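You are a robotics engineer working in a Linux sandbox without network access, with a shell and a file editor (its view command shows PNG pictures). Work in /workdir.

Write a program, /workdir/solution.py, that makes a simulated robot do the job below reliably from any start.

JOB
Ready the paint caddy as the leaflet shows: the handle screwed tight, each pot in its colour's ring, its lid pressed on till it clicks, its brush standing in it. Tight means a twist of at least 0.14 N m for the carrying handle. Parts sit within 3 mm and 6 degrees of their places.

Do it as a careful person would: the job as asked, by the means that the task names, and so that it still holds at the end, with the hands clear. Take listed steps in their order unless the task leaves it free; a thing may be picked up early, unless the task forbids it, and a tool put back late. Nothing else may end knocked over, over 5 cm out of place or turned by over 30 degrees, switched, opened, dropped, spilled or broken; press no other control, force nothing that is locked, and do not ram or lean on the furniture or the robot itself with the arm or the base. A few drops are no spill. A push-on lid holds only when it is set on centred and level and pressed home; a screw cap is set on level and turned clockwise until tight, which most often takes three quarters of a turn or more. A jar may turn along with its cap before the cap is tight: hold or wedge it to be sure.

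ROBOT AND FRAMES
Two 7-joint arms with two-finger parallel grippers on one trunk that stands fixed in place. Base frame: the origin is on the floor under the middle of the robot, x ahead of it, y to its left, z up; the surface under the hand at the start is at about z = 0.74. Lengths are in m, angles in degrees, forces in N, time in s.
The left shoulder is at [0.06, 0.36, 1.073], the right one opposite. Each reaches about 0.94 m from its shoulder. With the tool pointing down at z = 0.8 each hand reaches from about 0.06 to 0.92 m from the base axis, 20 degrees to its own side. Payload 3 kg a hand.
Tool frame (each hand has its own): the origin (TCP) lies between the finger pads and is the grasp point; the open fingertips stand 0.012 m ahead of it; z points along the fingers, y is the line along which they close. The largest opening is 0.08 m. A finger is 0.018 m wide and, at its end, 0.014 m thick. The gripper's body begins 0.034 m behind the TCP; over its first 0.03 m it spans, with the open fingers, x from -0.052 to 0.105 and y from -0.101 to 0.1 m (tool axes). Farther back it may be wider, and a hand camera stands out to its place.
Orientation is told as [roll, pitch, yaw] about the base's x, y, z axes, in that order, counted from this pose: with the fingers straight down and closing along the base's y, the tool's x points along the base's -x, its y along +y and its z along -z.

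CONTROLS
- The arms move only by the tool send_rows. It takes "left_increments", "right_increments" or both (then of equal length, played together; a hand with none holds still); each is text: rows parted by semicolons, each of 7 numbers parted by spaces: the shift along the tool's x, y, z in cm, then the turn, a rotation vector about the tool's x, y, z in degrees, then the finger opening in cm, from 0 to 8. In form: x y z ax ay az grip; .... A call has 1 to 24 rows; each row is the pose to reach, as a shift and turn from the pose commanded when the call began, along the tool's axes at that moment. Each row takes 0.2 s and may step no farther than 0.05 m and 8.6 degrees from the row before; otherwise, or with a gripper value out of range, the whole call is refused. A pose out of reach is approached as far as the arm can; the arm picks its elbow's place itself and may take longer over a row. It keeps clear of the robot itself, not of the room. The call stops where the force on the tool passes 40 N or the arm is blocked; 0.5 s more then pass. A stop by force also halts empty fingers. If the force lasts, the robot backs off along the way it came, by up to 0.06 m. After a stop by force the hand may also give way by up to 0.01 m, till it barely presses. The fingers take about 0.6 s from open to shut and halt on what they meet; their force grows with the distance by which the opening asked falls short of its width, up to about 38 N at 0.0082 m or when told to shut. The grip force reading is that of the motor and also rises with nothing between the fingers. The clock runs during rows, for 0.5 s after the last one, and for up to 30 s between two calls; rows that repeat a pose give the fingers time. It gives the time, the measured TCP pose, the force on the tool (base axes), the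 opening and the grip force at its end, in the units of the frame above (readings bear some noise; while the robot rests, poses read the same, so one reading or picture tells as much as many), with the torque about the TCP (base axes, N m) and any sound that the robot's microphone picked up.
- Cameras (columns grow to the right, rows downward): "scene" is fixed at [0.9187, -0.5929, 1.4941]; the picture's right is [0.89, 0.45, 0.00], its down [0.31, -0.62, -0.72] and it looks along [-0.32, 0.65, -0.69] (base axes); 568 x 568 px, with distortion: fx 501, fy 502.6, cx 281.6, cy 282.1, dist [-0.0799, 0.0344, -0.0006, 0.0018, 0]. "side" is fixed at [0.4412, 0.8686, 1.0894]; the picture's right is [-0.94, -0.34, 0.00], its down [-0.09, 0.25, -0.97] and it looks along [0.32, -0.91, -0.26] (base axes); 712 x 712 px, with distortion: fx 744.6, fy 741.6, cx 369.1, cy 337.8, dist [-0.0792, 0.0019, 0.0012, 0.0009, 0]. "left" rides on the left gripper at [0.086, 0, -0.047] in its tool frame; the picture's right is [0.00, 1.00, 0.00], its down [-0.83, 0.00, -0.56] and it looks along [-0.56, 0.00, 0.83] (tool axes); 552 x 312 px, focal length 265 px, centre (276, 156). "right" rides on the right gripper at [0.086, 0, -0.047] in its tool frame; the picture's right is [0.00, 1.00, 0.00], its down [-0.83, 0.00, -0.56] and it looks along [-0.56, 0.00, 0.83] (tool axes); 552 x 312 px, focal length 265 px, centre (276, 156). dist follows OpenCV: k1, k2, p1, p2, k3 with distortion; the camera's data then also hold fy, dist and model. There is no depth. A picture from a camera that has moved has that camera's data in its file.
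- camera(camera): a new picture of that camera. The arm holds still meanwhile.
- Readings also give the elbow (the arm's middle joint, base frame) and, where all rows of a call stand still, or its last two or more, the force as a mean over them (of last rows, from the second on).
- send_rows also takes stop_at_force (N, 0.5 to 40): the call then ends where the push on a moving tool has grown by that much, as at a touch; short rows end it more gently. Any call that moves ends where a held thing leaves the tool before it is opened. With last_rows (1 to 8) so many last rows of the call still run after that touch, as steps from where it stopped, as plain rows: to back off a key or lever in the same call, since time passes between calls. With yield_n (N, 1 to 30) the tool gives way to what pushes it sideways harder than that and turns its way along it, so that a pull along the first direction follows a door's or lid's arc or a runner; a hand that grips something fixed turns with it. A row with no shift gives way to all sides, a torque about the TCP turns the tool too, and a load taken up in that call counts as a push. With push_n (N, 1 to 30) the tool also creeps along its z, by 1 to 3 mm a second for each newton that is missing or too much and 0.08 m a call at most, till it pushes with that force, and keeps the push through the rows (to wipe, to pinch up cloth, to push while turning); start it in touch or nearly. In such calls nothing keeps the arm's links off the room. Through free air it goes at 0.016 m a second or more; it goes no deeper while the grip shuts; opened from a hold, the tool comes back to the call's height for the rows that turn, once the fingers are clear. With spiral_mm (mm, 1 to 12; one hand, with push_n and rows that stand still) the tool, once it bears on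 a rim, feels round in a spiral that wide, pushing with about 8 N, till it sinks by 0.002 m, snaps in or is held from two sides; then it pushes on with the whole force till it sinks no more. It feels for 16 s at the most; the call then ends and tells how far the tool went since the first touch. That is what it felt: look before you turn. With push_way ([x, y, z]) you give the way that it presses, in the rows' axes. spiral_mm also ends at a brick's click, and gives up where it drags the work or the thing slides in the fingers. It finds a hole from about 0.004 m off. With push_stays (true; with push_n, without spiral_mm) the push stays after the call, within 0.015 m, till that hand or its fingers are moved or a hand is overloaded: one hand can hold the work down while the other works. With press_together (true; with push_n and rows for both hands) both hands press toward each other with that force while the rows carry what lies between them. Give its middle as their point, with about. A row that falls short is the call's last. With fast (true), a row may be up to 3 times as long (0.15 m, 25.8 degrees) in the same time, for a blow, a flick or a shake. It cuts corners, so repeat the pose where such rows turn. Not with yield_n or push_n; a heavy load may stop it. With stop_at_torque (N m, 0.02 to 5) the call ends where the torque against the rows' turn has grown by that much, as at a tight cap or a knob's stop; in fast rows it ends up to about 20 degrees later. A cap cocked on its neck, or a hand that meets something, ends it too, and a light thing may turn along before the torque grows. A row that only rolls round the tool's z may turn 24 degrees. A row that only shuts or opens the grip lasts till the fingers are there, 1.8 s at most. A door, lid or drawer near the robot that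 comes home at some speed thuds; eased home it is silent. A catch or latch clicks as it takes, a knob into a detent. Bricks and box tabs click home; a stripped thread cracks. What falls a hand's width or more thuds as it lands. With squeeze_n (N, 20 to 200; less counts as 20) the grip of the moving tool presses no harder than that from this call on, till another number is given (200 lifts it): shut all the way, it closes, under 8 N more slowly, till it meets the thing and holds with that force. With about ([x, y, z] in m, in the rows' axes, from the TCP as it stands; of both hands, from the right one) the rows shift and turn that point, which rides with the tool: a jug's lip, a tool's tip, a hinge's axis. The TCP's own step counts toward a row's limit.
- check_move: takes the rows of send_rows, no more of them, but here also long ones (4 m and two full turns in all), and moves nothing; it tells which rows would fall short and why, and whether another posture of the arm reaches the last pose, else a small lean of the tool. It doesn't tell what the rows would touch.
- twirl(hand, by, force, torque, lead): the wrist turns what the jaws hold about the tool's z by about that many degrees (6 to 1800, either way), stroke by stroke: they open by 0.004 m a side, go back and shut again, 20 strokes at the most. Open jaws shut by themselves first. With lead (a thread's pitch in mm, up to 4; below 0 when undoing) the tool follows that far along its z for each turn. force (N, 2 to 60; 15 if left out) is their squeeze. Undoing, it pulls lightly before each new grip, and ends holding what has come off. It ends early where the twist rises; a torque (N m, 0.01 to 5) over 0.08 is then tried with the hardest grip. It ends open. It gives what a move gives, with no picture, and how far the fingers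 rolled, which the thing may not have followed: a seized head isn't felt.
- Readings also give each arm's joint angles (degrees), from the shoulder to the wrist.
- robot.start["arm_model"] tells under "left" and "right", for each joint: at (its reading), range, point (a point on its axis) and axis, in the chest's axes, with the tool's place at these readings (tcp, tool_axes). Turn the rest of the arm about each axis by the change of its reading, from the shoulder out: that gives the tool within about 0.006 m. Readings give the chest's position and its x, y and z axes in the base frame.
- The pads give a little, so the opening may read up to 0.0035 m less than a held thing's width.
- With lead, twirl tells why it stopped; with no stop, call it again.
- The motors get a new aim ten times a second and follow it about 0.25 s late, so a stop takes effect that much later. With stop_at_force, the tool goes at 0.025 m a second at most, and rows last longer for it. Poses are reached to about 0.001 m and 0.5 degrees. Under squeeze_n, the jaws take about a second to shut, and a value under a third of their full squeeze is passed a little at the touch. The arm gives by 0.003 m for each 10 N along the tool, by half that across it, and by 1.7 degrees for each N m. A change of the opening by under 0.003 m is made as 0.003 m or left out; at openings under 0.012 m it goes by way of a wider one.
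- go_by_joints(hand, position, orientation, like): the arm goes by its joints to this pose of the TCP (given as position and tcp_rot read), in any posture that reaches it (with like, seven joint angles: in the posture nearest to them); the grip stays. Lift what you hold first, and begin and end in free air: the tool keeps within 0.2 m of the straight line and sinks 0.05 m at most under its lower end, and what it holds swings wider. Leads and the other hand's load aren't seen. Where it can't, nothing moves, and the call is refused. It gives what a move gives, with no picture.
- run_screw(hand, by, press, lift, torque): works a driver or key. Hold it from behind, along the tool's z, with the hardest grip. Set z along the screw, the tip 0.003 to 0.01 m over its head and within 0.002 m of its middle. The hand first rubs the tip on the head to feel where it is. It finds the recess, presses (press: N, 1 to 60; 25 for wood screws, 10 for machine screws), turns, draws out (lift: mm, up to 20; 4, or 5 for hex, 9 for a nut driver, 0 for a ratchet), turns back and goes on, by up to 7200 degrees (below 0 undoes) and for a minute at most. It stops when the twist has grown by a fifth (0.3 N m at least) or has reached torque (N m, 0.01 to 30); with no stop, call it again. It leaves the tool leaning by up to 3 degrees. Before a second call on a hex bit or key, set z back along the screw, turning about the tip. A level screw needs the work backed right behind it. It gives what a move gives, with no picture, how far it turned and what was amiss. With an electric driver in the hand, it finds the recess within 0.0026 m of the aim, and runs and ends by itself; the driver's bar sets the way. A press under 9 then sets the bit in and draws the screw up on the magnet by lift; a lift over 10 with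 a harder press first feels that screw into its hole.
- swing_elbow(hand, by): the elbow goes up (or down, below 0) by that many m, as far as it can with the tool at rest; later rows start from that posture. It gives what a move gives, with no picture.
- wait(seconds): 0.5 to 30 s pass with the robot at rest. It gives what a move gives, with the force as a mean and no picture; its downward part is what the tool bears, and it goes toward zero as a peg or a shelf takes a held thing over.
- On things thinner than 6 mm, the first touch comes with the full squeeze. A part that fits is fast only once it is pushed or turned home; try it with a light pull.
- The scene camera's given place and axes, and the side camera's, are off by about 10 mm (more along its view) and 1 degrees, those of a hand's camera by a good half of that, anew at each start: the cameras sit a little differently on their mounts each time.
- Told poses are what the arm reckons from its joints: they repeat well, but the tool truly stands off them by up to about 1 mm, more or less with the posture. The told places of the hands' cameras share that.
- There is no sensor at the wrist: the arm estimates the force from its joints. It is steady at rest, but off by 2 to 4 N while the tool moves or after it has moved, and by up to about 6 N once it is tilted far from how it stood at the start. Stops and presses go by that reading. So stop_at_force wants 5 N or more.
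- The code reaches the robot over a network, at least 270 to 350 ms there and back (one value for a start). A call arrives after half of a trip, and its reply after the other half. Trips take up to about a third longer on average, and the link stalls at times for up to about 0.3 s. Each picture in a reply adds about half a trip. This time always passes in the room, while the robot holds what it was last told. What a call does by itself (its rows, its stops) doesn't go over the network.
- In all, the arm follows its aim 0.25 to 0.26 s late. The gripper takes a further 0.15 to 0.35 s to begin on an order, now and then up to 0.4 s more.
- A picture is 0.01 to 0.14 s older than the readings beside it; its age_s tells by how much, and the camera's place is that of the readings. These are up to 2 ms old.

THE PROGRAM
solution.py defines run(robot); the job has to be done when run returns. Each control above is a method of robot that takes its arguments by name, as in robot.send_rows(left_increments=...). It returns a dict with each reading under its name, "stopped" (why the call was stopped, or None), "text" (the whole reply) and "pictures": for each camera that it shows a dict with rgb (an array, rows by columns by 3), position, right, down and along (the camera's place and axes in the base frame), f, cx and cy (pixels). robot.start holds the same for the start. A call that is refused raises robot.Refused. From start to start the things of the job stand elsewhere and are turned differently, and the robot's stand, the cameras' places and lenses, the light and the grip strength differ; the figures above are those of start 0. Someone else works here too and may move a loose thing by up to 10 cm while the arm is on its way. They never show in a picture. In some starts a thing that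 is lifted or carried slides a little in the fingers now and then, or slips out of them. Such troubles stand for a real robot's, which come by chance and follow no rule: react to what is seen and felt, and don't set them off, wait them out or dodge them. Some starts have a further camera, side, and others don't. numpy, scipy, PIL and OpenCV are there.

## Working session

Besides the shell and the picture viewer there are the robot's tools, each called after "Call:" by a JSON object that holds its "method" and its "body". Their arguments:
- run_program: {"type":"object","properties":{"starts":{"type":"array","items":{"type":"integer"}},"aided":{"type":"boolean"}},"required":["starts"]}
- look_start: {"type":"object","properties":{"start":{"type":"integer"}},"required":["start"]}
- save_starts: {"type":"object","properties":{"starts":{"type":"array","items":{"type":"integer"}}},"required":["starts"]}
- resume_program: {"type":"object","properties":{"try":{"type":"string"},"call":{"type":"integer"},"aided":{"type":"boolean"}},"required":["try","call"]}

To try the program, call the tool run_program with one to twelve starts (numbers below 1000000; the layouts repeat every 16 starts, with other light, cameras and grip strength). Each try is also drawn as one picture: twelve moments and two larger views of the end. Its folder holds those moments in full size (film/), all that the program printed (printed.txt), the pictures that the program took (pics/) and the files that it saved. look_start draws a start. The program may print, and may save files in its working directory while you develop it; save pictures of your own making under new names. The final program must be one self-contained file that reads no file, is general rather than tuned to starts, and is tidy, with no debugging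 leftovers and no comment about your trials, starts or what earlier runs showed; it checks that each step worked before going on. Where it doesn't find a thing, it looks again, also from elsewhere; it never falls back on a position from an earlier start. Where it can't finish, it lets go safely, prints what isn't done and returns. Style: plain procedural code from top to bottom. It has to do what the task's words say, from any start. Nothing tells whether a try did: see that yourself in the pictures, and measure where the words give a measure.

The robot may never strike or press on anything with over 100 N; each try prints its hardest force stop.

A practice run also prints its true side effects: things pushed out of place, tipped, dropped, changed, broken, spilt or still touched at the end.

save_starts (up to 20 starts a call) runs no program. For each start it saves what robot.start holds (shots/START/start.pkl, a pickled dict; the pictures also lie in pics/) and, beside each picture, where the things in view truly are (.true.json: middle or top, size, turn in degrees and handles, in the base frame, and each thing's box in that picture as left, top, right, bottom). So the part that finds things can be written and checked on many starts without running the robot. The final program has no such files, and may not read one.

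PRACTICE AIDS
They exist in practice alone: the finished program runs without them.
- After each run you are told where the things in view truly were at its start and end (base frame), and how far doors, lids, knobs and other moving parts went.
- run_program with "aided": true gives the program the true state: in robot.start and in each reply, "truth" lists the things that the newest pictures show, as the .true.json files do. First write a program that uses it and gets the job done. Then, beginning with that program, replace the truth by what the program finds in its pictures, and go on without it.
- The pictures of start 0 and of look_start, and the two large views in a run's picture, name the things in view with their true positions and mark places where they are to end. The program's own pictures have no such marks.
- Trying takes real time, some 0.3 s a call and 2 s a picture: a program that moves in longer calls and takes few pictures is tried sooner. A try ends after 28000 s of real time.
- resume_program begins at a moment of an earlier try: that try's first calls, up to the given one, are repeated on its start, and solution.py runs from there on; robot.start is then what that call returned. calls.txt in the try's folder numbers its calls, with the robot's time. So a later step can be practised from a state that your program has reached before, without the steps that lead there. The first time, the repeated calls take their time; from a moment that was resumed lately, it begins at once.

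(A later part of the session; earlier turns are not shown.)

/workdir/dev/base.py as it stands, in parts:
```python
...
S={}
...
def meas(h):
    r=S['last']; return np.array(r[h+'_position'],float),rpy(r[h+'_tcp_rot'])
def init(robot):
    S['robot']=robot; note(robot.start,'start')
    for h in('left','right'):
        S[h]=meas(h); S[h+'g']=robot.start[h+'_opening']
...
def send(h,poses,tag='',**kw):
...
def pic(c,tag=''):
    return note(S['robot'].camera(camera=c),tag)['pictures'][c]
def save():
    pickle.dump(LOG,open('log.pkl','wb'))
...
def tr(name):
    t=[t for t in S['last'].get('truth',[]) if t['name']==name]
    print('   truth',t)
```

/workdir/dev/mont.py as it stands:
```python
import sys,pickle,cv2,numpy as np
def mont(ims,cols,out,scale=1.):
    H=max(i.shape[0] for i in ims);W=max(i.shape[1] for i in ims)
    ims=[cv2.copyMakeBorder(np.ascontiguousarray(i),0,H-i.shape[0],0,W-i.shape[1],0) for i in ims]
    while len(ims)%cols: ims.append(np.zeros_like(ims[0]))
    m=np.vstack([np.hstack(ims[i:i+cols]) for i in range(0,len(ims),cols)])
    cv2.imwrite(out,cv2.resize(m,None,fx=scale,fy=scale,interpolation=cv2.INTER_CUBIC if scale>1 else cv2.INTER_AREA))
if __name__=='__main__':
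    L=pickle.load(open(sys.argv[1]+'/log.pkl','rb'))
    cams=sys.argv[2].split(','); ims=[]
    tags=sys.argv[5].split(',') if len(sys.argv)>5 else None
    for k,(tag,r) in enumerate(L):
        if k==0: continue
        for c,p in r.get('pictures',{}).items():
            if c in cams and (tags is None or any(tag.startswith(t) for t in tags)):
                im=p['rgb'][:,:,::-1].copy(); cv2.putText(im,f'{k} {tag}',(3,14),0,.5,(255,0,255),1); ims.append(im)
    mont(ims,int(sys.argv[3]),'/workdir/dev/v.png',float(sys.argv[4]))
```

View /workdir/dev/v.png

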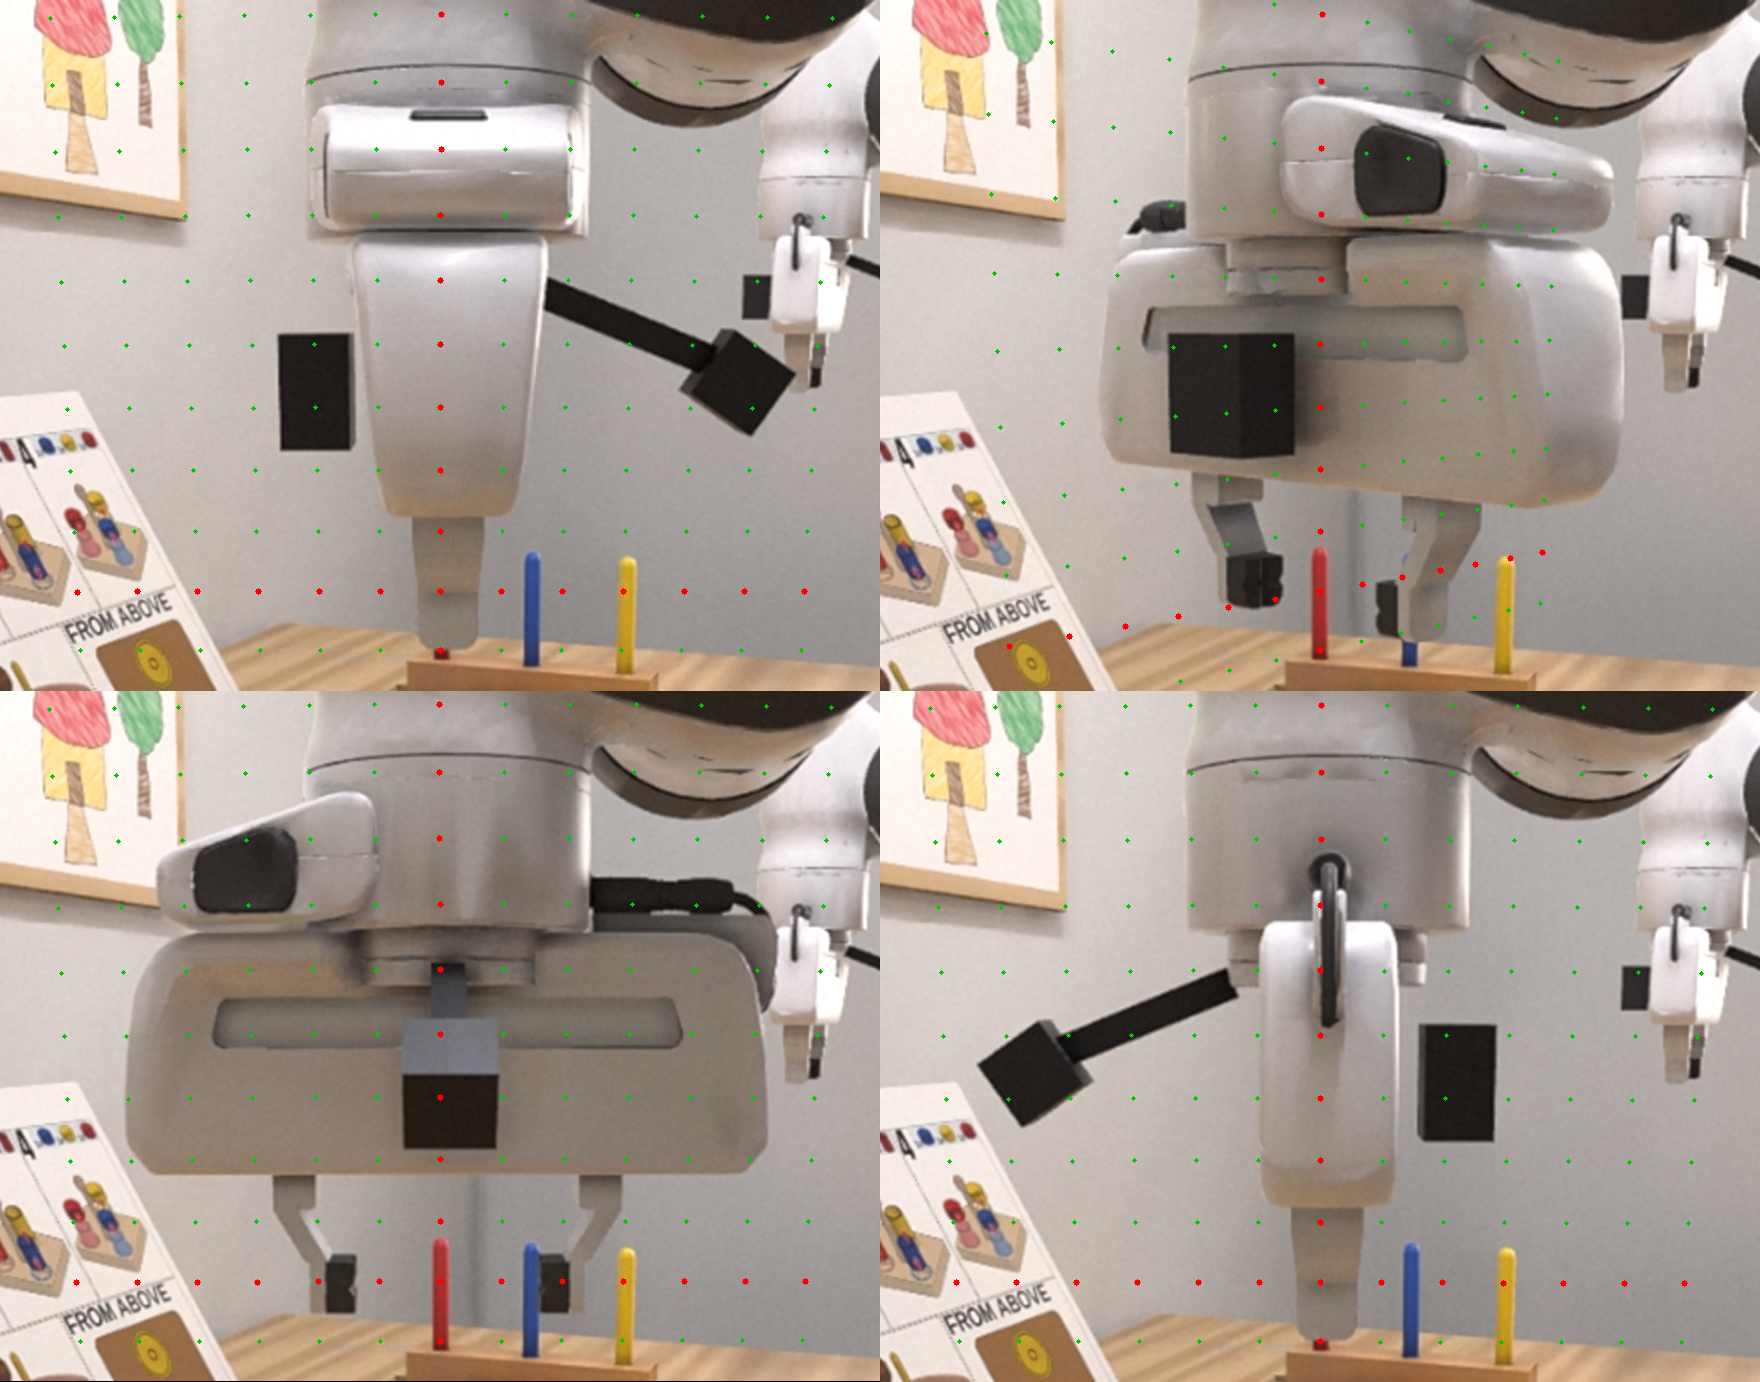

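```bash
cd /workdir; cat > dev/kin0.py <<'E'
import numpy as np,pickle,json,glob,time
from scipy.spatial.transform import Rotation as Rot
DOWN=np.diag([-1.,1.,-1.])
def attitude(yaw,lean):
    yaw,lean=np.broadcast_arrays(yaw,lean)
    return Rot.from_euler('ZY',np.stack([yaw,lean],-1),degrees=True).as_matrix()@DOWN
def forward(m,q):
    R=np.tile(np.eye(3),(len(q),1,1)); t=np.zeros((len(q),3)); axes=[];pts=[]
    for j in range(7):
        a=np.array(m['axis'][j]); a/=np.linalg.norm(a); p=np.array(m['point'][j])
        axes.append(R@a); pts.append(R@p+t)
        K=np.cross(np.eye(3),a); th=np.radians(q[:,j]-m['at'][j])[:,None,None]
        R=R@(np.eye(3)+np.sin(th)*K+(1-np.cos(th))*(K@K)); t=pts[-1]-R@p
    return R@np.array(m['tcp'])+t,R@np.array(m['tool_axes']).T,np.stack(axes,1),np.stack(pts,1)
def solve(m,hand,P,yaw,lean,chest):
    P=np.broadcast_to(P-chest,(len(yaw),3)); R=attitude(yaw,lean)
    s=1 if hand=='left' else -1
    d=P-m['point'][0]; az=np.degrees(np.arctan2(d[:,1],d[:,0]))
    q=np.tile([0,30.,0,95,0,55,0],(len(yaw),1)); q[:,0]=-s*az; q[:,6]=s*(yaw-az)
    lo,hi=np.array(m['range']).T; lo=lo+8;hi=hi-8; lo[3]=38
    q=np.clip(q,lo,hi)
    for it in range(25):
        p,Rq,ax,pt=forward(m,q)
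        e=np.c_[P-p,.3*Rot.from_matrix(R@Rq.transpose(0,2,1)).as_rotvec()]
        J=np.concatenate([np.cross(ax,p[:,None]-pt),.3*ax],2)
        J=J*np.where((q<=lo)|(q>=hi),.3,1)[:,:,None]
        dq=np.degrees(J@np.linalg.solve(J.transpose(0,2,1)@J+1e-3*np.eye(6),e[...,None]))[...,0]
        q=np.clip(q+dq*np.minimum(1,20/np.abs(dq).max(1,keepdims=True)),lo,hi)
    return np.linalg.norm(e,axis=1)<.003,q,pt+chest
def boxes(w):
    h=w/2
    B=[(-.009,.009,h,h+.014,-.012,.012),(-.009,.009,-h-.014,-h,-.012,.012),(-.011,.011,h,h+.027,-.034,-.012),(-.011,.011,-h-.027,-h,-.034,-.012),
       (-.022,.022,-.102,.102,-.07,-.034),(-.028,.028,-.104,.104,-.125,-.07),(-.052,-.03,-.016,.016,-.083,-.044),(.078,.112,-.015,.015,-.082,-.049),(.03,.085,-.007,.007,-.10,-.068),
       (-.044,.044,-.092,.092,-.16,-.108),(-.05,.05,-.05,.05,-.27,-.16)]
    B=np.array(B); return (B[:,::2]+B[:,1::2])/2,(B[:,1::2]-B[:,::2])/2
def clearance(P,R,w,obst):
    c,h=boxes(w)
    obst=obst[np.linalg.norm(obst[:,:2]-P[:2],axis=1)<.25]
    L=((obst[:,:3]-P)@R).astype(np.float32); best=np.full(len(R),.05)
    for k,(ci,hi) in enumerate(zip(c,h)):
        d=np.abs(L-ci)-hi
        best=np.minimum(best,(np.linalg.norm(np.maximum(d,0),axis=2)+np.minimum(d.max(2),0)-obst[:,3]).min(1))
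        if k>1: best=np.minimum(best,P[2]+R[:,2]@ci-np.abs(R[:,2])@hi-.75)
    return best
def column(xy,z0,z1,r):
    z=np.arange(z1-r,z0,-.01); return np.c_[np.tile(xy,(len(z),1)),z,np.full(len(z),r)]
def hoop(xy,z,r,n=16):
    a=np.arange(n)*2*np.pi/n; return np.c_[xy[0]+r*np.cos(a),xy[1]+r*np.sin(a),np.full(n,z),np.zeros(n)]
def slab(xy,yaw,a,b,z):
    g=np.array([(u,v) for u in np.linspace(-a/2,a/2,int(a/.015)+2) for v in np.linspace(-b/2,b/2,int(b/.015)+2)])
    return np.c_[g@Rot.from_euler('z',yaw,degrees=True).as_matrix()[:2,:2].T+xy,np.full(len(g),z),np.zeros(len(g))]
if __name__=='__main__':
  for i in range(16):
    s=pickle.load(open(f'shots/{i}/start.pkl','rb')); T={}
    for f in glob.glob(f'shots/{i}/pics/*.true.json'):
        for t in json.load(open(f))['things']: T[t['name']]=t
    xy=lambda n:np.array(T[n]['centre'][:2]); C=['red','yellow','blue']
    b=T['paint caddy block']; Rz=Rot.from_euler('z',b['yaw'],degrees=True).as_matrix()[:2,:2]
    stud=xy('paint caddy block')+Rz@[0,-.0155]
    ring={c:stud+Rz@[.062*np.cos(a),.062*np.sin(a)] for c,a in zip(C,np.radians([210,90,-30]))}
    lx=T['paint caddy leaflet']['centre'][0] if 'paint caddy leaflet' in T else T['stubby blue brush']['centre'][0]+.255
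    leaf=np.array([(lx-.0965+.15*u,stud[1]+v,.74+.265*u,0) for u in np.linspace(0,1,16) for v in np.linspace(-.25,.25,26)])
    fixed=[leaf,slab(xy('paint caddy block'),b['yaw'],.19,.175,.77),slab(xy('stubby blue brush'),T['stubby blue brush']['yaw'],.034,.2,.789),column(stud,.77,.9,.011),column(stud,.89,.921,.017)]
    def feas(P,w,obst,leans):
        out={}
        for hand in('left','right'):
            Y=np.arange(-270,121,10.) if hand=='left' else np.arange(-120,271,10.)
            y,l=[a.ravel() for a in np.meshgrid(Y,leans)]
            ok,q,pt=solve(s['arm_model'][hand],hand,P,y,l,np.array([0,0,1.073]))
            cl=clearance(P,attitude(y,l),w,np.vstack(obst))
            out[hand]=np.where(ok,cl,-.099).reshape(len(leans),-1).max(1)
        return out
    print('start',i)
    for kind,z0,z1,w,leans in(('pot',.79,.797,.062,np.arange(-40,41,10.)),('lid',.762,.812,.068,np.arange(-40,41,10.)),('brush',.866,.875,.03,np.arange(-60,61,15.))):
      line=''
      for c in C:
        name={'pot':'%s paint pot','lid':'%s funnel lid','brush':'stubby %s brush'}[kind]
        ob=[column(xy('stubby %s brush'%k),.78,.879,.0065) for k in C if kind!='brush' or k!=c]
        if kind=='pot': ob+=[hoop(xy(name%k),z,.024) for k in C if k!=c for z in(.78,.799)]
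        if kind=='lid': ob+=[hoop(xy(name%k),.766,.028) for k in C if k!=c]
        a=feas(np.r_[xy(name%c),z0],w,fixed+ob,leans)
        ob=[hoop(ring[k],.82 if kind!='pot' else .805,.028) for k in C if k!=c]+[column(ring[k],.8,.888,.0065) for k in C if k!=c and kind=='brush']
        p=feas(np.r_[ring[c],z1],w,fixed+ob,leans)
        f=lambda v:'%3d@%3d'%(v.max()*1000,leans[v.argmax()])
        line+=' | %s L %s R %s pk %3d %3d pl %3d %3d'%(c[0],f(np.minimum(a['left'],p['left'])),f(np.minimum(a['right'],p['right'])),a['left'].max()*1e3,a['right'].max()*1e3,p['left'].max()*1e3,p['right'].max()*1e3)
      print('%5s'%kind+line,flush=True)
E
time python3 dev/kin0.py
```

```text
start 0
  pot | r L  13@-20 R -99@-40 pk  44 -99 pl  13  -7 | y L  13@-20 R -99@-40 pk  49 -99 pl  13  13 | b L  13@-20 R -99@-40 pk  50 -99 pl  13  13
  lid | r L  14@ 30 R  -3@ 40 pk  14  14 pl  16  -3 | y L  17@-20 R  17@-20 pk  22  22 pl  27  27 | b L -99@-40 R  14@ 30 pk -99  14 pl  27  27
brush | r L -99@-60 R  10@-15 pk -99  43 pl  24  10 | y L  38@ 30 R  38@ 30 pk  50  50 pl  38  38 | b L  11@-45 R  25@-30 pk  11  39 pl  38  37
start 1
  pot | r L  13@-20 R -99@-40 pk  44 -99 pl  13  -7 | y L  13@-20 R -99@-40 pk  50 -99 pl  13  13 | b L  13@-20 R -99@-40 pk  49 -99 pl  13  13
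  lid | r L  11@-20 R -10@ 40 pk  11  11 pl  21 -10 | y L  17@-20 R  17@-20 pk  24  24 pl  27  27 | b L  12@ 30 R  12@ 30 pk  12  24 pl  27  27
brush | r L  15@-45 R  -2@-30 pk  15  50 pl  29  -2 | y L  38@ 30 R  38@ 30 pk  50  50 pl  38  38 | b L  24@ 15 R  25@-30 pk  32  40 pl  38  29
start 2
  pot | r L  13@-20 R -99@-40 pk  40 -99 pl  13  13 | y L  13@-20 R -99@-40 pk  49 -99 pl  13  10 | b L  13@-20 R -99@-40 pk  50 -99 pl  13  -2
  lid | r L  13@-20 R  13@-20 pk  13  13 pl  27  27 | y L  17@-20 R   9@ 30 pk  24  24 pl  27   9 | b L  14@-20 R  -4@ 40 pk  24  24 pl  21  -4
brush | r L  34@-60 R  38@ 30 pk  34  50 pl  38  38 | y L  38@ 30 R  21@-45 pk  50  50 pl  38  21 | b L  24@ 15 R   3@-60 pk  40  40 pl  38   3
start 3
  pot | r L  13@-20 R -99@-40 pk  36 -99 pl  13  13 | y L  13@-20 R -99@-40 pk  40 -99 pl  13  13 | b L  13@-20 R -99@-40 pk  50 -99 pl  13 -23
  lid | r L  13@ 20 R  13@ 20 pk  18  18 pl  27  27 | y L  17@-20 R  17@-20 pk  19  19 pl  27  27 | b L  13@ 20 R -25@-40 pk  19  21 pl  27 -25
brush | r L  32@-60 R  38@ 30 pk  32  50 pl  38  38 | y L  38@ 30 R  38@ 30 pk  50  50 pl  38  38 | b L  25@-30 R  -1@-30 pk  39  39 pl  38  -1
start 4
  pot | r L  14@-20 R -99@-40 pk  39 -99 pl  14 -22 | y L  14@-20 R -99@-40 pk  49 -99 pl  14  14 | b L  13@-20 R -99@-40 pk  50 -99 pl  13  13
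  lid | r L  13@ 10 R -18@-20 pk  14  17 pl  27 -18 | y L  17@-20 R  17@-20 pk  19  19 pl  27  27 | b L  14@ 30 R  16@-20 pk  15  17 pl  27  27
brush | r L  12@-45 R   7@-15 pk  12  50 pl  38   7 | y L  38@ 30 R  38@ 30 pk  50  50 pl  38  38 | b L  25@ 15 R  25@ 15 pk  31  38 pl  38  38
start 5
  pot | r L  13@-20 R -99@-40 pk  49 -99 pl  13  13 | y L  13@-20 R  12@-30 pk  49  44 pl  13  13 | b L  13@-20 R -99@-40 pk  50 -99 pl  13   7
  lid | r L  13@-20 R  13@-20 pk  14  14 pl  25  27 | y L  17@-20 R  17@-20 pk  22  22 pl  27  27 | b L  13@-20 R   6@-20 pk  14  21 pl  27   6
brush | r L  23@-30 R  38@ 30 pk  23  50 pl  37  38 | y L  38@ 30 R  38@ 30 pk  50  50 pl  38  38 | b L  24@ 15 R  14@-45 pk  32  39 pl  38  14
start 6
  pot | r L  14@-20 R -99@-40 pk  44 -99 pl  14 -21 | y L  14@-20 R -99@-40 pk  46 -99 pl  14  14 | b L  13@-20 R -99@-40 pk  50 -99 pl  13  13
  lid | r L  15@-20 R -12@-10 pk  15  15 pl  27 -12 | y L  17@-20 R  17@-20 pk  22  22 pl  27  27 | b L  14@ 30 R  14@ 30 pk  14  21 pl  27  27
brush | r L  28@-60 R   9@-15 pk  28  50 pl  38   9 | y L  38@ 30 R  38@ 30 pk  50  50 pl  38  38 | b L  25@ 15 R  25@ 15 pk  31  40 pl  38  38
start 7
  pot | r L  13@-20 R -99@-40 pk  42 -99 pl  13 -12 | y L  13@-20 R -99@-40 pk  49 -99 pl  13  13 | b L  13@-20 R -99@-40 pk  50 -99 pl  13  -1
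  lid | r L  14@ 30 R -17@ 40 pk  14  14 pl  22 -10 | y L  17@-20 R  17@-20 pk  21  21 pl  27  27 | b L  15@-20 R  -3@ 40 pk  15  15 pl  27  -3
brush | r L  24@-30 R  -1@-45 pk  24  47 pl  32  -1 | y L  38@ 30 R  38@ 30 pk  50  50 pl  38  38 | b L  24@ 15 R   7@-45 pk  31  38 pl  38   7
start 8
  pot | r L  13@-20 R -99@-40 pk  41 -99 pl  13  13 | y L  13@-20 R -99@-40 pk  49 -99 pl  13 -24 | b L  12@-20 R -99@-40 pk  50 -99 pl  12  12
  lid | r L  13@ 30 R  13@ 30 pk  14  14 pl  27  27 | y L  17@-20 R -24@-40 pk  21  21 pl  27 -24 | b L -99@-40 R  12@ 30 pk -99  12 pl  15  19
brush | r L -99@-60 R  28@-30 pk -99  43 pl  38  38 | y L  38@ 30 R  -2@-30 pk  50  50 pl  38  -2 | b L -99@-60 R  23@-30 pk -99  38 pl  23  23
start 9
  pot | r L  13@-20 R -99@-40 pk  38 -99 pl  13  13 | y L  13@-20 R -99@-40 pk  50 -99 pl  13  13 | b L  13@-20 R -99@-40 pk  38 -99 pl  13  12
  lid | r L  10@-20 R  11@ 30 pk  10  12 pl  27  27 | y L  17@-20 R  15@-20 pk  20  20 pl  27  25 | b L  11@ 30 R  12@-20 pk  14  24 pl  19  12
brush | r L -99@-60 R  37@ 30 pk -99  50 pl  37  37 | y L  37@ 30 R  31@-30 pk  50  50 pl  37  31 | b L  22@-30 R  22@-30 pk  22  40 pl  23  22
start 10
  pot | r L  13@-20 R -99@-40 pk  43 -99 pl  13  13 | y L  13@-20 R -99@-40 pk  50 -99 pl  13  13 | b L  13@-20 R -99@-40 pk  49 -99 pl  13 -15
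  lid | r L  13@-20 R  13@-20 pk  13  13 pl  27  27 | y L  17@-20 R  17@-20 pk  24  24 pl  27  27 | b L   6@-20 R -13@ 40 pk   6  12 pl  27 -13
brush | r L  24@-30 R  35@ 30 pk  24  47 pl  38  38 | y L  38@ 30 R  38@ 30 pk  50  50 pl  38  38 | b L  24@ 15 R  10@-15 pk  31  38 pl  38  10
start 11
  pot | r L  14@-20 R -99@-40 pk  43 -99 pl  14  14 | y L  14@-20 R -99@-40 pk  50 -99 pl  14  12 | b L  14@-20 R -99@-40 pk  40 -99 pl  14 -23
  lid | r L  14@ 30 R  14@ 30 pk  14  14 pl  27  27 | y L  17@-20 R  12@ 40 pk  21  21 pl  27  14 | b L -99@-40 R -25@-40 pk -99  12 pl  16 -25
brush | r L -99@-60 R  28@-30 pk -99  43 pl  38  38 | y L  38@ 30 R  23@-45 pk  50  50 pl  38  23 | b L  18@-30 R  -6@-60 pk  18  38 pl  25  -6
start 12
  pot | r L  13@-20 R -99@-40 pk  42 -99 pl  13  13 | y L  13@-20 R -99@-40 pk  50 -99 pl  13 -24 | b L  13@-20 R -99@-40 pk  42 -99 pl  13  12
  lid | r L  14@ 30 R  14@ 30 pk  14  14 pl  27  27 | y L  17@-20 R -25@-40 pk  21  21 pl  27 -25 | b L  15@-20 R  13@ 30 pk  23  23 pl  25  13
brush | r L  32@-45 R  38@ 30 pk  32  50 pl  38  38 | y L  38@ 30 R  -4@-60 pk  50  50 pl  38  -4 | b L  25@-30 R  20@-45 pk  39  39 pl  38  22
start 13
  pot | r L  13@-20 R -99@-40 pk  45 -99 pl  13  13 | y L  13@-20 R -99@-40 pk  49 -99 pl  13  12 | b L  13@-20 R -99@-40 pk  50 -99 pl  13  12
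  lid | r L  12@-20 R  12@-20 pk  12  12 pl  27  27 | y L  17@-20 R  16@-20 pk  24  24 pl  27  18 | b L  12@ 10 R  12@ 10 pk  24  24 pl  27  19
brush | r L  34@-60 R  38@ 30 pk  35  50 pl  38  38 | y L  38@ 30 R  26@-30 pk  50  50 pl  38  26 | b L  25@-30 R  22@-30 pk  39  39 pl  38  22
start 14
  pot | r L  14@-20 R -99@-40 pk  40 -99 pl  14 -22 | y L  14@-20 R -99@-40 pk  49 -99 pl  14  14 | b L  14@-20 R -99@-40 pk  46 -99 pl  14  14
  lid | r L  12@ 30 R -18@-20 pk  12  14 pl  27 -18 | y L  17@-20 R  17@-20 pk  21  21 pl  27  27 | b L   7@ 40 R  15@-20 pk   7  21 pl  27  27
brush | r L -99@-60 R   9@-15 pk -99  50 pl  38   9 | y L  38@ 30 R  38@ 30 pk  50  50 pl  38  38 | b L  25@-30 R  25@-30 pk  25  39 pl  38  38
start 15
  pot | r L  13@-20 R -99@-40 pk  45 -99 pl  13  13 | y L  13@-20 R  12@-30 pk  50  44 pl  13  13 | b L  13@-20 R -99@-40 pk  49 -99 pl  13   4
  lid | r L  14@ 30 R  14@ 30 pk  14  14 pl  23  27 | y L  17@-20 R  17@-20 pk  21  21 pl  27  27 | b L  15@-20 R   1@ 30 pk  15  21 pl  27   1
brush | r L  15@-45 R  38@ 30 pk  15  50 pl  34  38 | y L  38@ 30 R  38@ 30 pk  50  50 pl  38  38 | b L  24@ 15 R  10@-15 pk  31  38 pl  38  10
real	1m6.359s
user	1m4.485s
sys	0m1.958s
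```

```bash
cd /workdir; sed -n '/^def attitude/,/^if __name__/p' dev/kin0.py | head -n -1 > dev/k.txt; cat > dev/e5.py <<'E'
def go(h,p,yaw,lean,g=None,step=.045,tag='',hold=0,**kw):
    p0=S[h][0]; y0,l0=S[h+'a']; p=np.array(p,float)
    n=max(1,int(np.ceil(max(np.linalg.norm(p-p0)/step,np.hypot(yaw-y0,lean-l0)/8))))
    ps=[(p0+(p-p0)*k/n,attitude(y0+(yaw-y0)*k/n,l0+(lean-l0)*k/n),S[h+'g'] if g is None else g) for k in range(1,n+1)]
    S[h+'a']=(yaw,lean)
    return send(h,ps+[ps[-1]]*hold,tag,**kw)
def run(robot):
    init(robot); S['lefta']=(robot.start['left_tcp_rot'][2],0)
    try:
        h='left'
        go(h,[.68,.15,1.02],-60,0)
        P=np.array([.615,.394,.79]); up=np.array([0,0,1.])
        go(h,[.615,.394,1.02],0,-20,g=.07); go(h,P+.05*up,0,-20); pic(h,'pot pre'); go(h,P,0,-20,step=.02); pic(h,'pot at')
        go(h,P,0,-20,g=0,tag='grip'); pic(h,'pot gripped'); tr('yellow paint pot')
        go(h,P+.1*up,0,-20); tr('yellow paint pot')
        Q=np.array([.652,.0986,.79+.026])
        go(h,[.55,.2,.89],30,-20); go(h,[.6,.05,.89],60,-20); go(h,Q+.012*up,60,-20); pic(h,'pot over'); tr('yellow paint pot')
        go(h,Q-.035*up,60,-20,step=.003,stop_at_force=8,tag='down'); pic(h,'pot down'); tr('yellow paint pot'); tr('paint caddy block')
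        p=S[h][0]; go(h,p,60,-20,g=.07); pic(h,'pot free'); tr('yellow paint pot')
        go(h,p+[-.02,-.035,.07],60,-20); pic(h,'pot after')
        P=np.array([.621,-.088,.762])
        go(h,[.6,0,.93],80,-20); go(h,P+.15*up,-70,-20); go(h,P+.05*up,-70,-20); pic(h,'lid pre'); go(h,P,-70,-20,step=.02,stop_at_force=10); pic(h,'lid at')
        go(h,P,-70,-20,g=0,tag='grip'); pic(h,'lid gripped'); tr('yellow funnel lid')
        go(h,P+.2*up,-70,-20); go(h,[.6,0,.96],60,-20); Q[2]=.84; go(h,[.6,.02,.86],60,-20); go(h,Q,60,-20); pic(h,'lid over'); tr('yellow funnel lid')
        go(h,Q-.04*up,60,-20,step=.003,stop_at_force=6,tag='down'); pic(h,'lid down'); tr('yellow funnel lid')
        for k in range(8):
            go(h,S[h][0]-.0015*up,60,-20,hold=2,tag='press'); pic(h,'press%d'%k if k in(3,7) else 'x'); tr('yellow funnel lid')
        p=meas(h)[0]; go(h,p,60,-20); go(h,p,60,-20,g=.075); pic(h,'lid free'); tr('yellow funnel lid');tr('yellow paint pot')
        go(h,p+[-.02,-.035,.07],60,-20); pic(h,'lid after')
        P=np.array([.637,-.185,.866])
        go(h,[.6,0,.97],0,-20,g=.04); go(h,P+.1*up,-30,-20); go(h,P+.05*up,-30,-20); pic(h,'br pre'); go(h,P,-30,-20,step=.02); pic(h,'br at')
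        go(h,P,-30,-20,g=0,tag='grip'); pic(h,'br gripped'); tr('stubby yellow brush')
        go(h,P+.1*up,-30,-20,step=.02); pic(h,'br lifted');tr('stubby yellow brush'); Q[2]=.96; go(h,Q,60,-20); pic(h,'br over'); pic('side','br over');tr('stubby yellow brush')
        go(h,Q-.1*up,60,-20,step=.005,stop_at_force=6,tag='down'); pic(h,'br down'); tr('stubby yellow brush')
        p=meas(h)[0]; go(h,p,60,-20,g=.04); go(h,p+[-.02,-.035,.07],60,-20); pic(h,'br after');tr('stubby yellow brush')
    finally: save()
E
sed -i "s/    print('   truth',t)/    print('   truth',[(x['name'],x['centre'],x['yaw'],x['tilt'],x['foot_top_z']) for x in t])/" dev/base.py
cat dev/base.py dev/k.txt dev/e5.py > solution.py
```

```text
(no output)
```

Call:
{"method": "resume_program", "body": {"try": "runs/006_start1", "call": 148, "aided": true}}

```text
start 1: the program crashed; ended at 346 s after 58 calls; force stops 1, the hardest at 40 N; side effects: none; picture: runs/008_start1/film.png
truly, at the start (base frame, m): paint caddy block middle [0.675, 0.139, 0.762], turned 152.0 degrees; red paint pot middle [0.689, 0.489, 0.771], turned 40.0 degrees; stubby red brush middle [0.787, -0.177, 0.811], turned -87.0 degrees; yellow paint pot middle [0.615, 0.394, 0.771], turned -97.0 degrees; stubby yellow brush middle [0.637, -0.185, 0.811], turned -87.0 degrees; blue paint pot middle [0.781, 0.468, 0.771], turned -97.0 degrees; stubby blue brush middle [0.712, -0.181, 0.811], turned -87.0 degrees; carrying handle middle [0.763, 0.369, 0.819], turned 83.0 degrees; red funnel lid middle [0.703, -0.12, 0.755], turned -124.0 degrees; yellow funnel lid middle [0.621, -0.088, 0.755], turned 93.0 degrees; blue funnel lid middle [0.793, -0.077, 0.755], turned 93.0 degrees; lid and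 brush tray middle [0.709, -0.123, 0.764], turned -87.0 degrees; paint pot tray middle [0.69, 0.429, 0.749], turned -97.0 degrees; paint caddy leaflet middle [0.965, 0.13, 0.873], turned -91.0 degrees
truly, at the end (base frame, m): paint caddy block middle [0.675, 0.139, 0.762], turned 151.0 degrees; red paint pot middle [0.689, 0.489, 0.771], turned 40.0 degrees; stubby red brush middle [0.794, -0.178, 0.812], turned -85.0 degrees; yellow paint pot middle [0.653, 0.098, 0.779], turned -40.0 degrees; stubby yellow brush middle [0.644, -0.184, 0.811], turned -88.0 degrees; blue paint pot middle [0.781, 0.468, 0.771], turned -97.0 degrees; stubby blue brush middle [0.719, -0.181, 0.811], turned -87.0 degrees; carrying handle middle [0.683, 0.153, 0.846], turned 141.0 degrees; red funnel lid middle [0.714, -0.12, 0.755], turned -125.0 degrees; yellow funnel lid middle [0.653, 0.098, 0.81], turned -135.0 degrees; blue funnel lid middle [0.804, -0.077, 0.755], turned 93.0 degrees; lid and brush tray middle [0.717, -0.123, 0.764], turned -88.0 degrees; paint caddy leaflet middle [0.965, 0.13, 0.873], turned -91.0 degrees
.19, 0.13, -0.01] open 0.0526 28.0 stop None J [41.4, 38.4, -15.5, 104.6, -16.6, 39.1, 102.4]
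 left t 338.8 err mm [-0.3  0.2 -0.6] deg [-0.  -0.   0.3] F [0.8, 0.5, -1.3] T [-0.32, -0.02, 0.05] open 0.0747 0.0 stop None J [41.4, 38.5, -15.5, 104.5, -16.6, 39.0, 102.5]
   truth [('yellow funnel lid', [0.653, 0.098, 0.81], -135.0, 0, [0.799, 0.822])]
   truth [('yellow paint pot', [0.653, 0.098, 0.779], -40.0, 0, [0.752, 0.807])]
 left t 340.8 err mm [ 0.2 -0.5  0.5] deg [-0.  -0.   0.3] F [0.0, -0.4, -1.4] T [-0.33, 0.1, 0.15] open 0.0747 0.0 stop None J [45.1, 30.9, -15.3, 104.6, -16.7, 47.4, 103.7]
 left t 343.8 err mm [ 1.1 -0.4  0.5] deg [-0.09  0.1   0.17] F [1.9, 0.4, -2.1] T [-0.12, 0.09, 0.07] open 0.0397 0.0 stop None J [37.7, 17.6, -3.0, 115.7, -19.9, 31.8, 50.8]
 left t 345.6 err mm [-15.4  82.7   1.6] deg [ 0.12  0.28 13.6 ] F [0.9, 0.8, -1.6] T [0.0, 0.13, -0.01] open 0.0397 0.0 stop stopped in row 5 (right hand): the force on the tool passed its limit at 40 N (the readings are from after the stop); the commanded pose is now the measured one J [37.1, 29.5, 3.7, 98.2, -16.6, 35.3, 35.8]
     ['left hand out of reach, approached as far as the arm can: row 5 (row 5: the arm would meet the other arm; short by 0.006 m and 1.0 degrees)', 'stops so far: 1, the hardest at 40 N', 'stopped in row 5 (right hand): the force on the tool passed its limit at 40 N (the readings are from after the stop); the commanded pose is now the measured one']
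Traceback (most recent call last):
  File "solution.py", line 134, in run
    go(h,[.6,0,.97],0,-20,g=.04); go(h,P+.1*up,-30,-20); go(h,P+.05*up,-30,-20); pic(h,'br pre'); go(h,P,-30,-20,step=.02); pic(h,'br at')
                                                         ~~^^^^^^^^^^^^^^^^^^^^
  File "solution.py", line 109, in go
    return send(h,ps+[ps[-1]]*hold,tag,**kw)
  File "solution.py", line 29, in send
    r=note(S['robot'].send_rows(**{h+'_increments':rows(h,part)},**kw),tag)
           ~~~~~~~~~~~~~~~~~~~~^^^^^^^^^^^^^^^^^^^^^^^^^^^^^^^^^^^^^^^
Refused: row 1 steps farther than a row can; nothing moved
```

```bash
cd /workdir; d=$(ls -d runs/* | tail -1); echo $d; grep -v '^ left t.*stop None' $d/printed.txt | sed "s/ J \[.*//; s/the force on the tool changed.*/TOUCH/" | cut -c1-250; python3 dev/mont.py $d left 4 .88 pot,lid,press,br
```

```text
runs/008_start1
grip left t 275.8 err mm [-1.   0.1  0.4] deg [0.09 0.2  0.13] F [-0.1, 1.4, -1.4] T [-0.07, -0.09, 0.15] open 0.0471 27.8 stop None
   truth [('yellow paint pot', [0.615, 0.394, 0.772], -98.0, 0, [0.744, 0.799])]
   truth [('yellow paint pot', [0.615, 0.394, 0.87], -98.0, 0, [0.843, 0.898])]
   truth [('yellow paint pot', [0.653, 0.101, 0.809], -40.0, 0, [0.781, 0.837])]
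down left t 287.7 err mm [-0.7 -0.2 17.6] deg [-0.08  0.26 -0.03] F [0.9, 0.4, -0.6] T [-0.27, 0.13, 0.07] open 0.0467 27.1 stop stopped in row 13 (left hand): TOUCH
     ["stopped in row 13 (left hand): TOUCH
   truth [('yellow paint pot', [0.652, 0.1, 0.78], -40.0, 0, [0.752, 0.807])]
   truth [('paint caddy block', [0.675, 0.139, 0.762], 151.0, 0, [0.74, 0.784])]
   truth [('yellow paint pot', [0.652, 0.1, 0.779], -40.0, 0, [0.752, 0.807])]
 left t 304.5 err mm [-0.5 -0.1  5.2] deg [0.03 0.21 0.13] F [1.0, 0.5, -0.1] T [-0.15, 0.03, -0.06] open 0.0697 0.1 stop stopped in row 3 (left hand): TOUCH
     ["stopped in row 3 (left hand): TOUCH
grip left t 306.9 err mm [ 0.9 -1.3  5.3] deg [-0.41 -0.05 -0.03] F [-0.9, -0.8, 8.6] T [-0.2, 0.13, 0.25] open 0.0526 28.2 stop None
   truth [('yellow funnel lid', [0.622, -0.089, 0.755], 94.0, 0, [0.744, 0.767])]
   truth [('yellow funnel lid', [0.653, 0.098, 0.828], -136.0, 0, [0.816, 0.839])]
down left t 319.7 err mm [ 0.4  0.2 23.9] deg [ 0.08 -0.26 -0.37] F [0.7, 0.4, -0.8] T [0.02, 0.03, 0.07] open 0.0526 27.8 stop stopped in row 8 (left hand): TOUCH
     ["stopped in row 8 (left hand): TOUCH
   truth [('yellow funnel lid', [0.653, 0.098, 0.812], -136.0, 0, [0.8, 0.823])]
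press left t 321.6 err mm [ 0.9 -0.1  1.4] deg [-0.13 -0.03  0.27] F [-0.4, 1.1, 2.8] T [-0.15, -0.19, 0.0] open 0.0526 28.0 stop None
   truth [('yellow funnel lid', [0.653, 0.098, 0.812], -135.0, 0, [0.8, 0.823])]
press left t 323.6 err mm [ 0.7 -0.1  2.8] deg [-0.18 -0.11  0.23] F [0.5, 0.7, 4.0] T [-0.13, -0.17, -0.01] open 0.0526 28.2 stop None
   truth [('yellow funnel lid', [0.653, 0.098, 0.811], -135.0, 1, [0.8, 0.823])]
press left t 325.7 err mm [ 1.  -0.3  4.2] deg [-0.09 -0.16  0.23] F [-0.2, 1.0, 6.3] T [-0.13, 0.0, -0.07] open 0.0526 27.5 stop None
   truth [('yellow funnel lid', [0.653, 0.098, 0.811], -135.0, 0, [0.8, 0.823])]
press left t 327.7 err mm [ 1.2 -0.5  5.6] deg [-0.09 -0.16  0.33] F [-0.8, 1.5, 10.0] T [-0.1, 0.04, -0.07] open 0.0526 28.1 stop None
   truth [('yellow funnel lid', [0.654, 0.098, 0.811], -135.0, 0, [0.8, 0.823])]
press left t 329.7 err mm [ 1.3 -0.8  7. ] deg [-0.09 -0.16  0.33] F [-1.4, 2.1, 12.0] T [-0.09, 0.06, -0.07] open 0.0526 27.9 stop None
   truth [('yellow funnel lid', [0.654, 0.098, 0.811], -135.0, 0, [0.8, 0.823])]
press left t 331.7 err mm [ 1.5 -1.   8.3] deg [-0.23 -0.2   0.3 ] F [-2.8, 2.9, 15.7] T [-0.12, 0.08, -0.07] open 0.0526 27.7 stop None
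   truth [('yellow funnel lid', [0.654, 0.098, 0.811], -135.0, 0, [0.799, 0.823])]
press left t 333.7 err mm [ 1.1 -0.4  9.1] deg [-0.05 -0.08  0.27] F [-2.2, 2.9, 16.6] T [0.05, 0.35, -0.05] open 0.0526 28.2 stop None
     ['heard: snap']
   truth [('yellow funnel lid', [0.653, 0.098, 0.81], -135.0, 0, [0.799, 0.822])]
press left t 335.7 err mm [ 1.1 -0.6 10.5] deg [ 0.04 -0.13  0.27] F [-3.9, 3.8, 20.3] T [0.09, 0.41, -0.05] open 0.0526 27.6 stop None
   truth [('yellow funnel lid', [0.653, 0.098, 0.81], -135.0, 0, [0.799, 0.821])]
   truth [('yellow funnel lid', [0.653, 0.098, 0.81], -135.0, 0, [0.799, 0.822])]
   truth [('yellow paint pot', [0.653, 0.098, 0.779], -40.0, 0, [0.752, 0.807])]
 left t 345.6 err mm [-15.4  82.7   1.6] deg [ 0.12  0.28 13.6 ] F [0.9, 0.8, -1.6] T [0.0, 0.13, -0.01] open 0.0397 0.0 stop stopped in row 5 (right hand): the force on the tool passed its limit at 40 N (the readings are from after the stop); the co
     ['left hand out of reach, approached as far as the arm can: row 5 (row 5: the arm would meet the other arm; short by 0.006 m and 1.0 degrees)', 'stops so far: 1, the hardest at 40 N', 'stopped in row 5 (right hand): the force on the tool passed 
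Traceback (most recent call last):
  File "solution.py", line 134, in run
    go(h,[.6,0,.97],0,-20,g=.04); go(h,P+.1*up,-30,-20); go(h,P+.05*up,-30,-20); pic(h,'br pre'); go(h,P,-30,-20,step=.02); pic(h,'br at')
                                                         ~~^^^^^^^^^^^^^^^^^^^^
  File "solution.py", line 109, in go
    return send(h,ps+[ps[-1]]*hold,tag,**kw)
  File "solution.py", line 29, in send
    r=note(S['robot'].send_rows(**{h+'_increments':rows(h,part)},**kw),tag)
           ~~~~~~~~~~~~~~~~~~~~^^^^^^^^^^^^^^^^^^^^^^^^^^^^^^^^^^^^^^^
Refused: row 1 steps farther than a row can; nothing moved
```

View /workdir/dev/v.png

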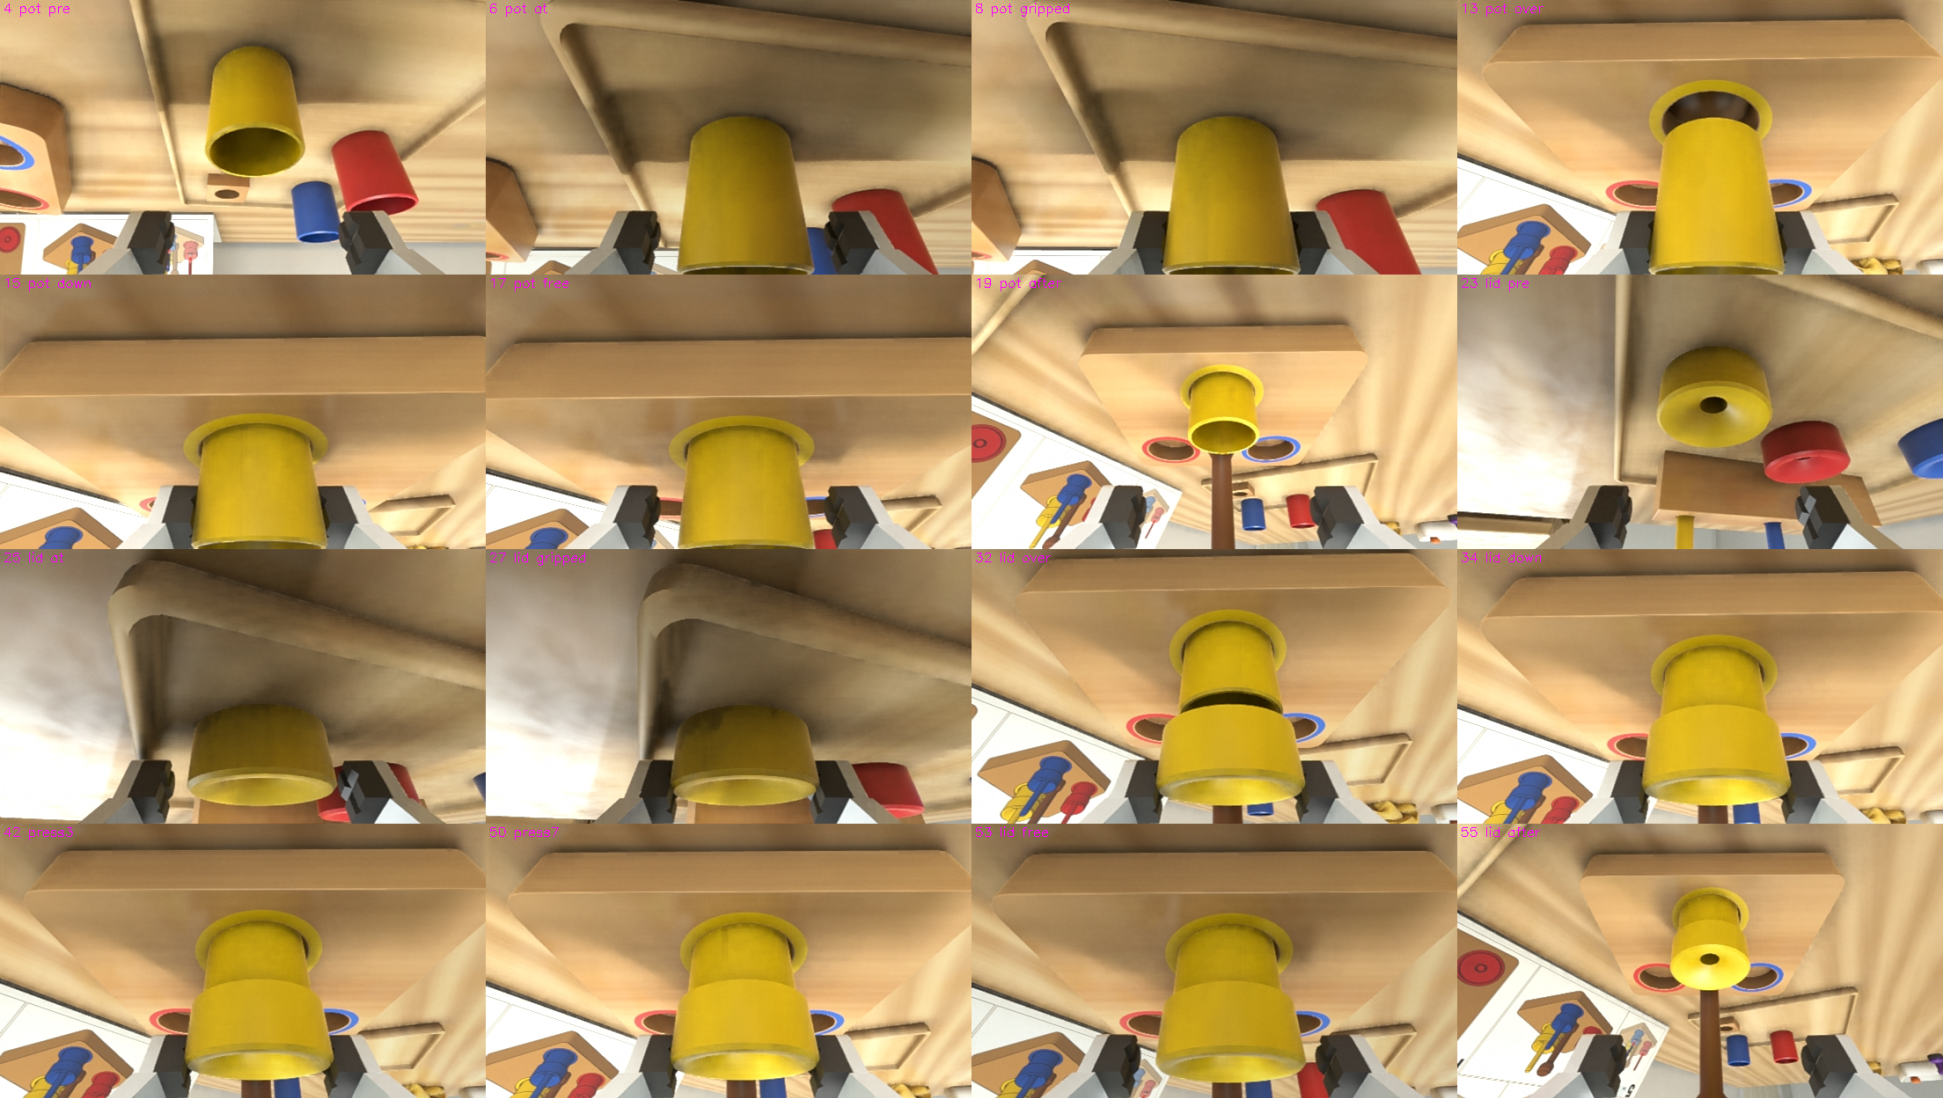

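```bash
cd /workdir; tail -3 runs/008_start1/calls.txt; python3 - <<'E'
s=open('dev/e5.py').read()
s=s[:s.index('def run')]+'''
def run(robot):
    init(robot); S['lefta']=(robot.start['left_tcp_rot'][2],-20); S['righta']=(0,0)
    try:
        h='left'; up=np.array([0,0,1.]); Q=np.array([.653,.098,.96])
        go('right',[.45,-.65,1.05],0,0)
        P=np.array([.644,-.184,.866])
        go(h,[.6,0,.97],0,-20,g=.04); go(h,P+.1*up,-30,-20); go(h,P+.05*up,-30,-20); pic(h,'br pre'); go(h,P,-30,-20,step=.02); pic(h,'br at')
        go(h,P,-30,-20,g=0,tag='grip'); pic(h,'br gripped'); tr('stubby yellow brush')
        go(h,P+.1*up,-30,-20,step=.02); pic(h,'br lifted');tr('stubby yellow brush'); go(h,Q,60,-20); pic(h,'br over'); pic('side','br over');tr('stubby yellow brush')
        go(h,Q-.1*up,60,-20,step=.005,stop_at_force=6,tag='down'); pic(h,'br down'); tr('stubby yellow brush')
        p=meas(h)[0]; go(h,p,60,-20,g=.04); go(h,p+[-.02,-.035,.07],60,-20); pic(h,'br after');tr('stubby yellow brush')
        go(h,[.62,.05,1.0],0,0,g=.08); pic(h,'top')
    finally: save()
'''
open('dev/e6.py','w').write(s)
E
cat dev/base.py dev/k.txt dev/e6.py > solution.py
```

```text
203 341.2 s camera
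204 343.8 s send_rows
205 345.6 s send_rows
```

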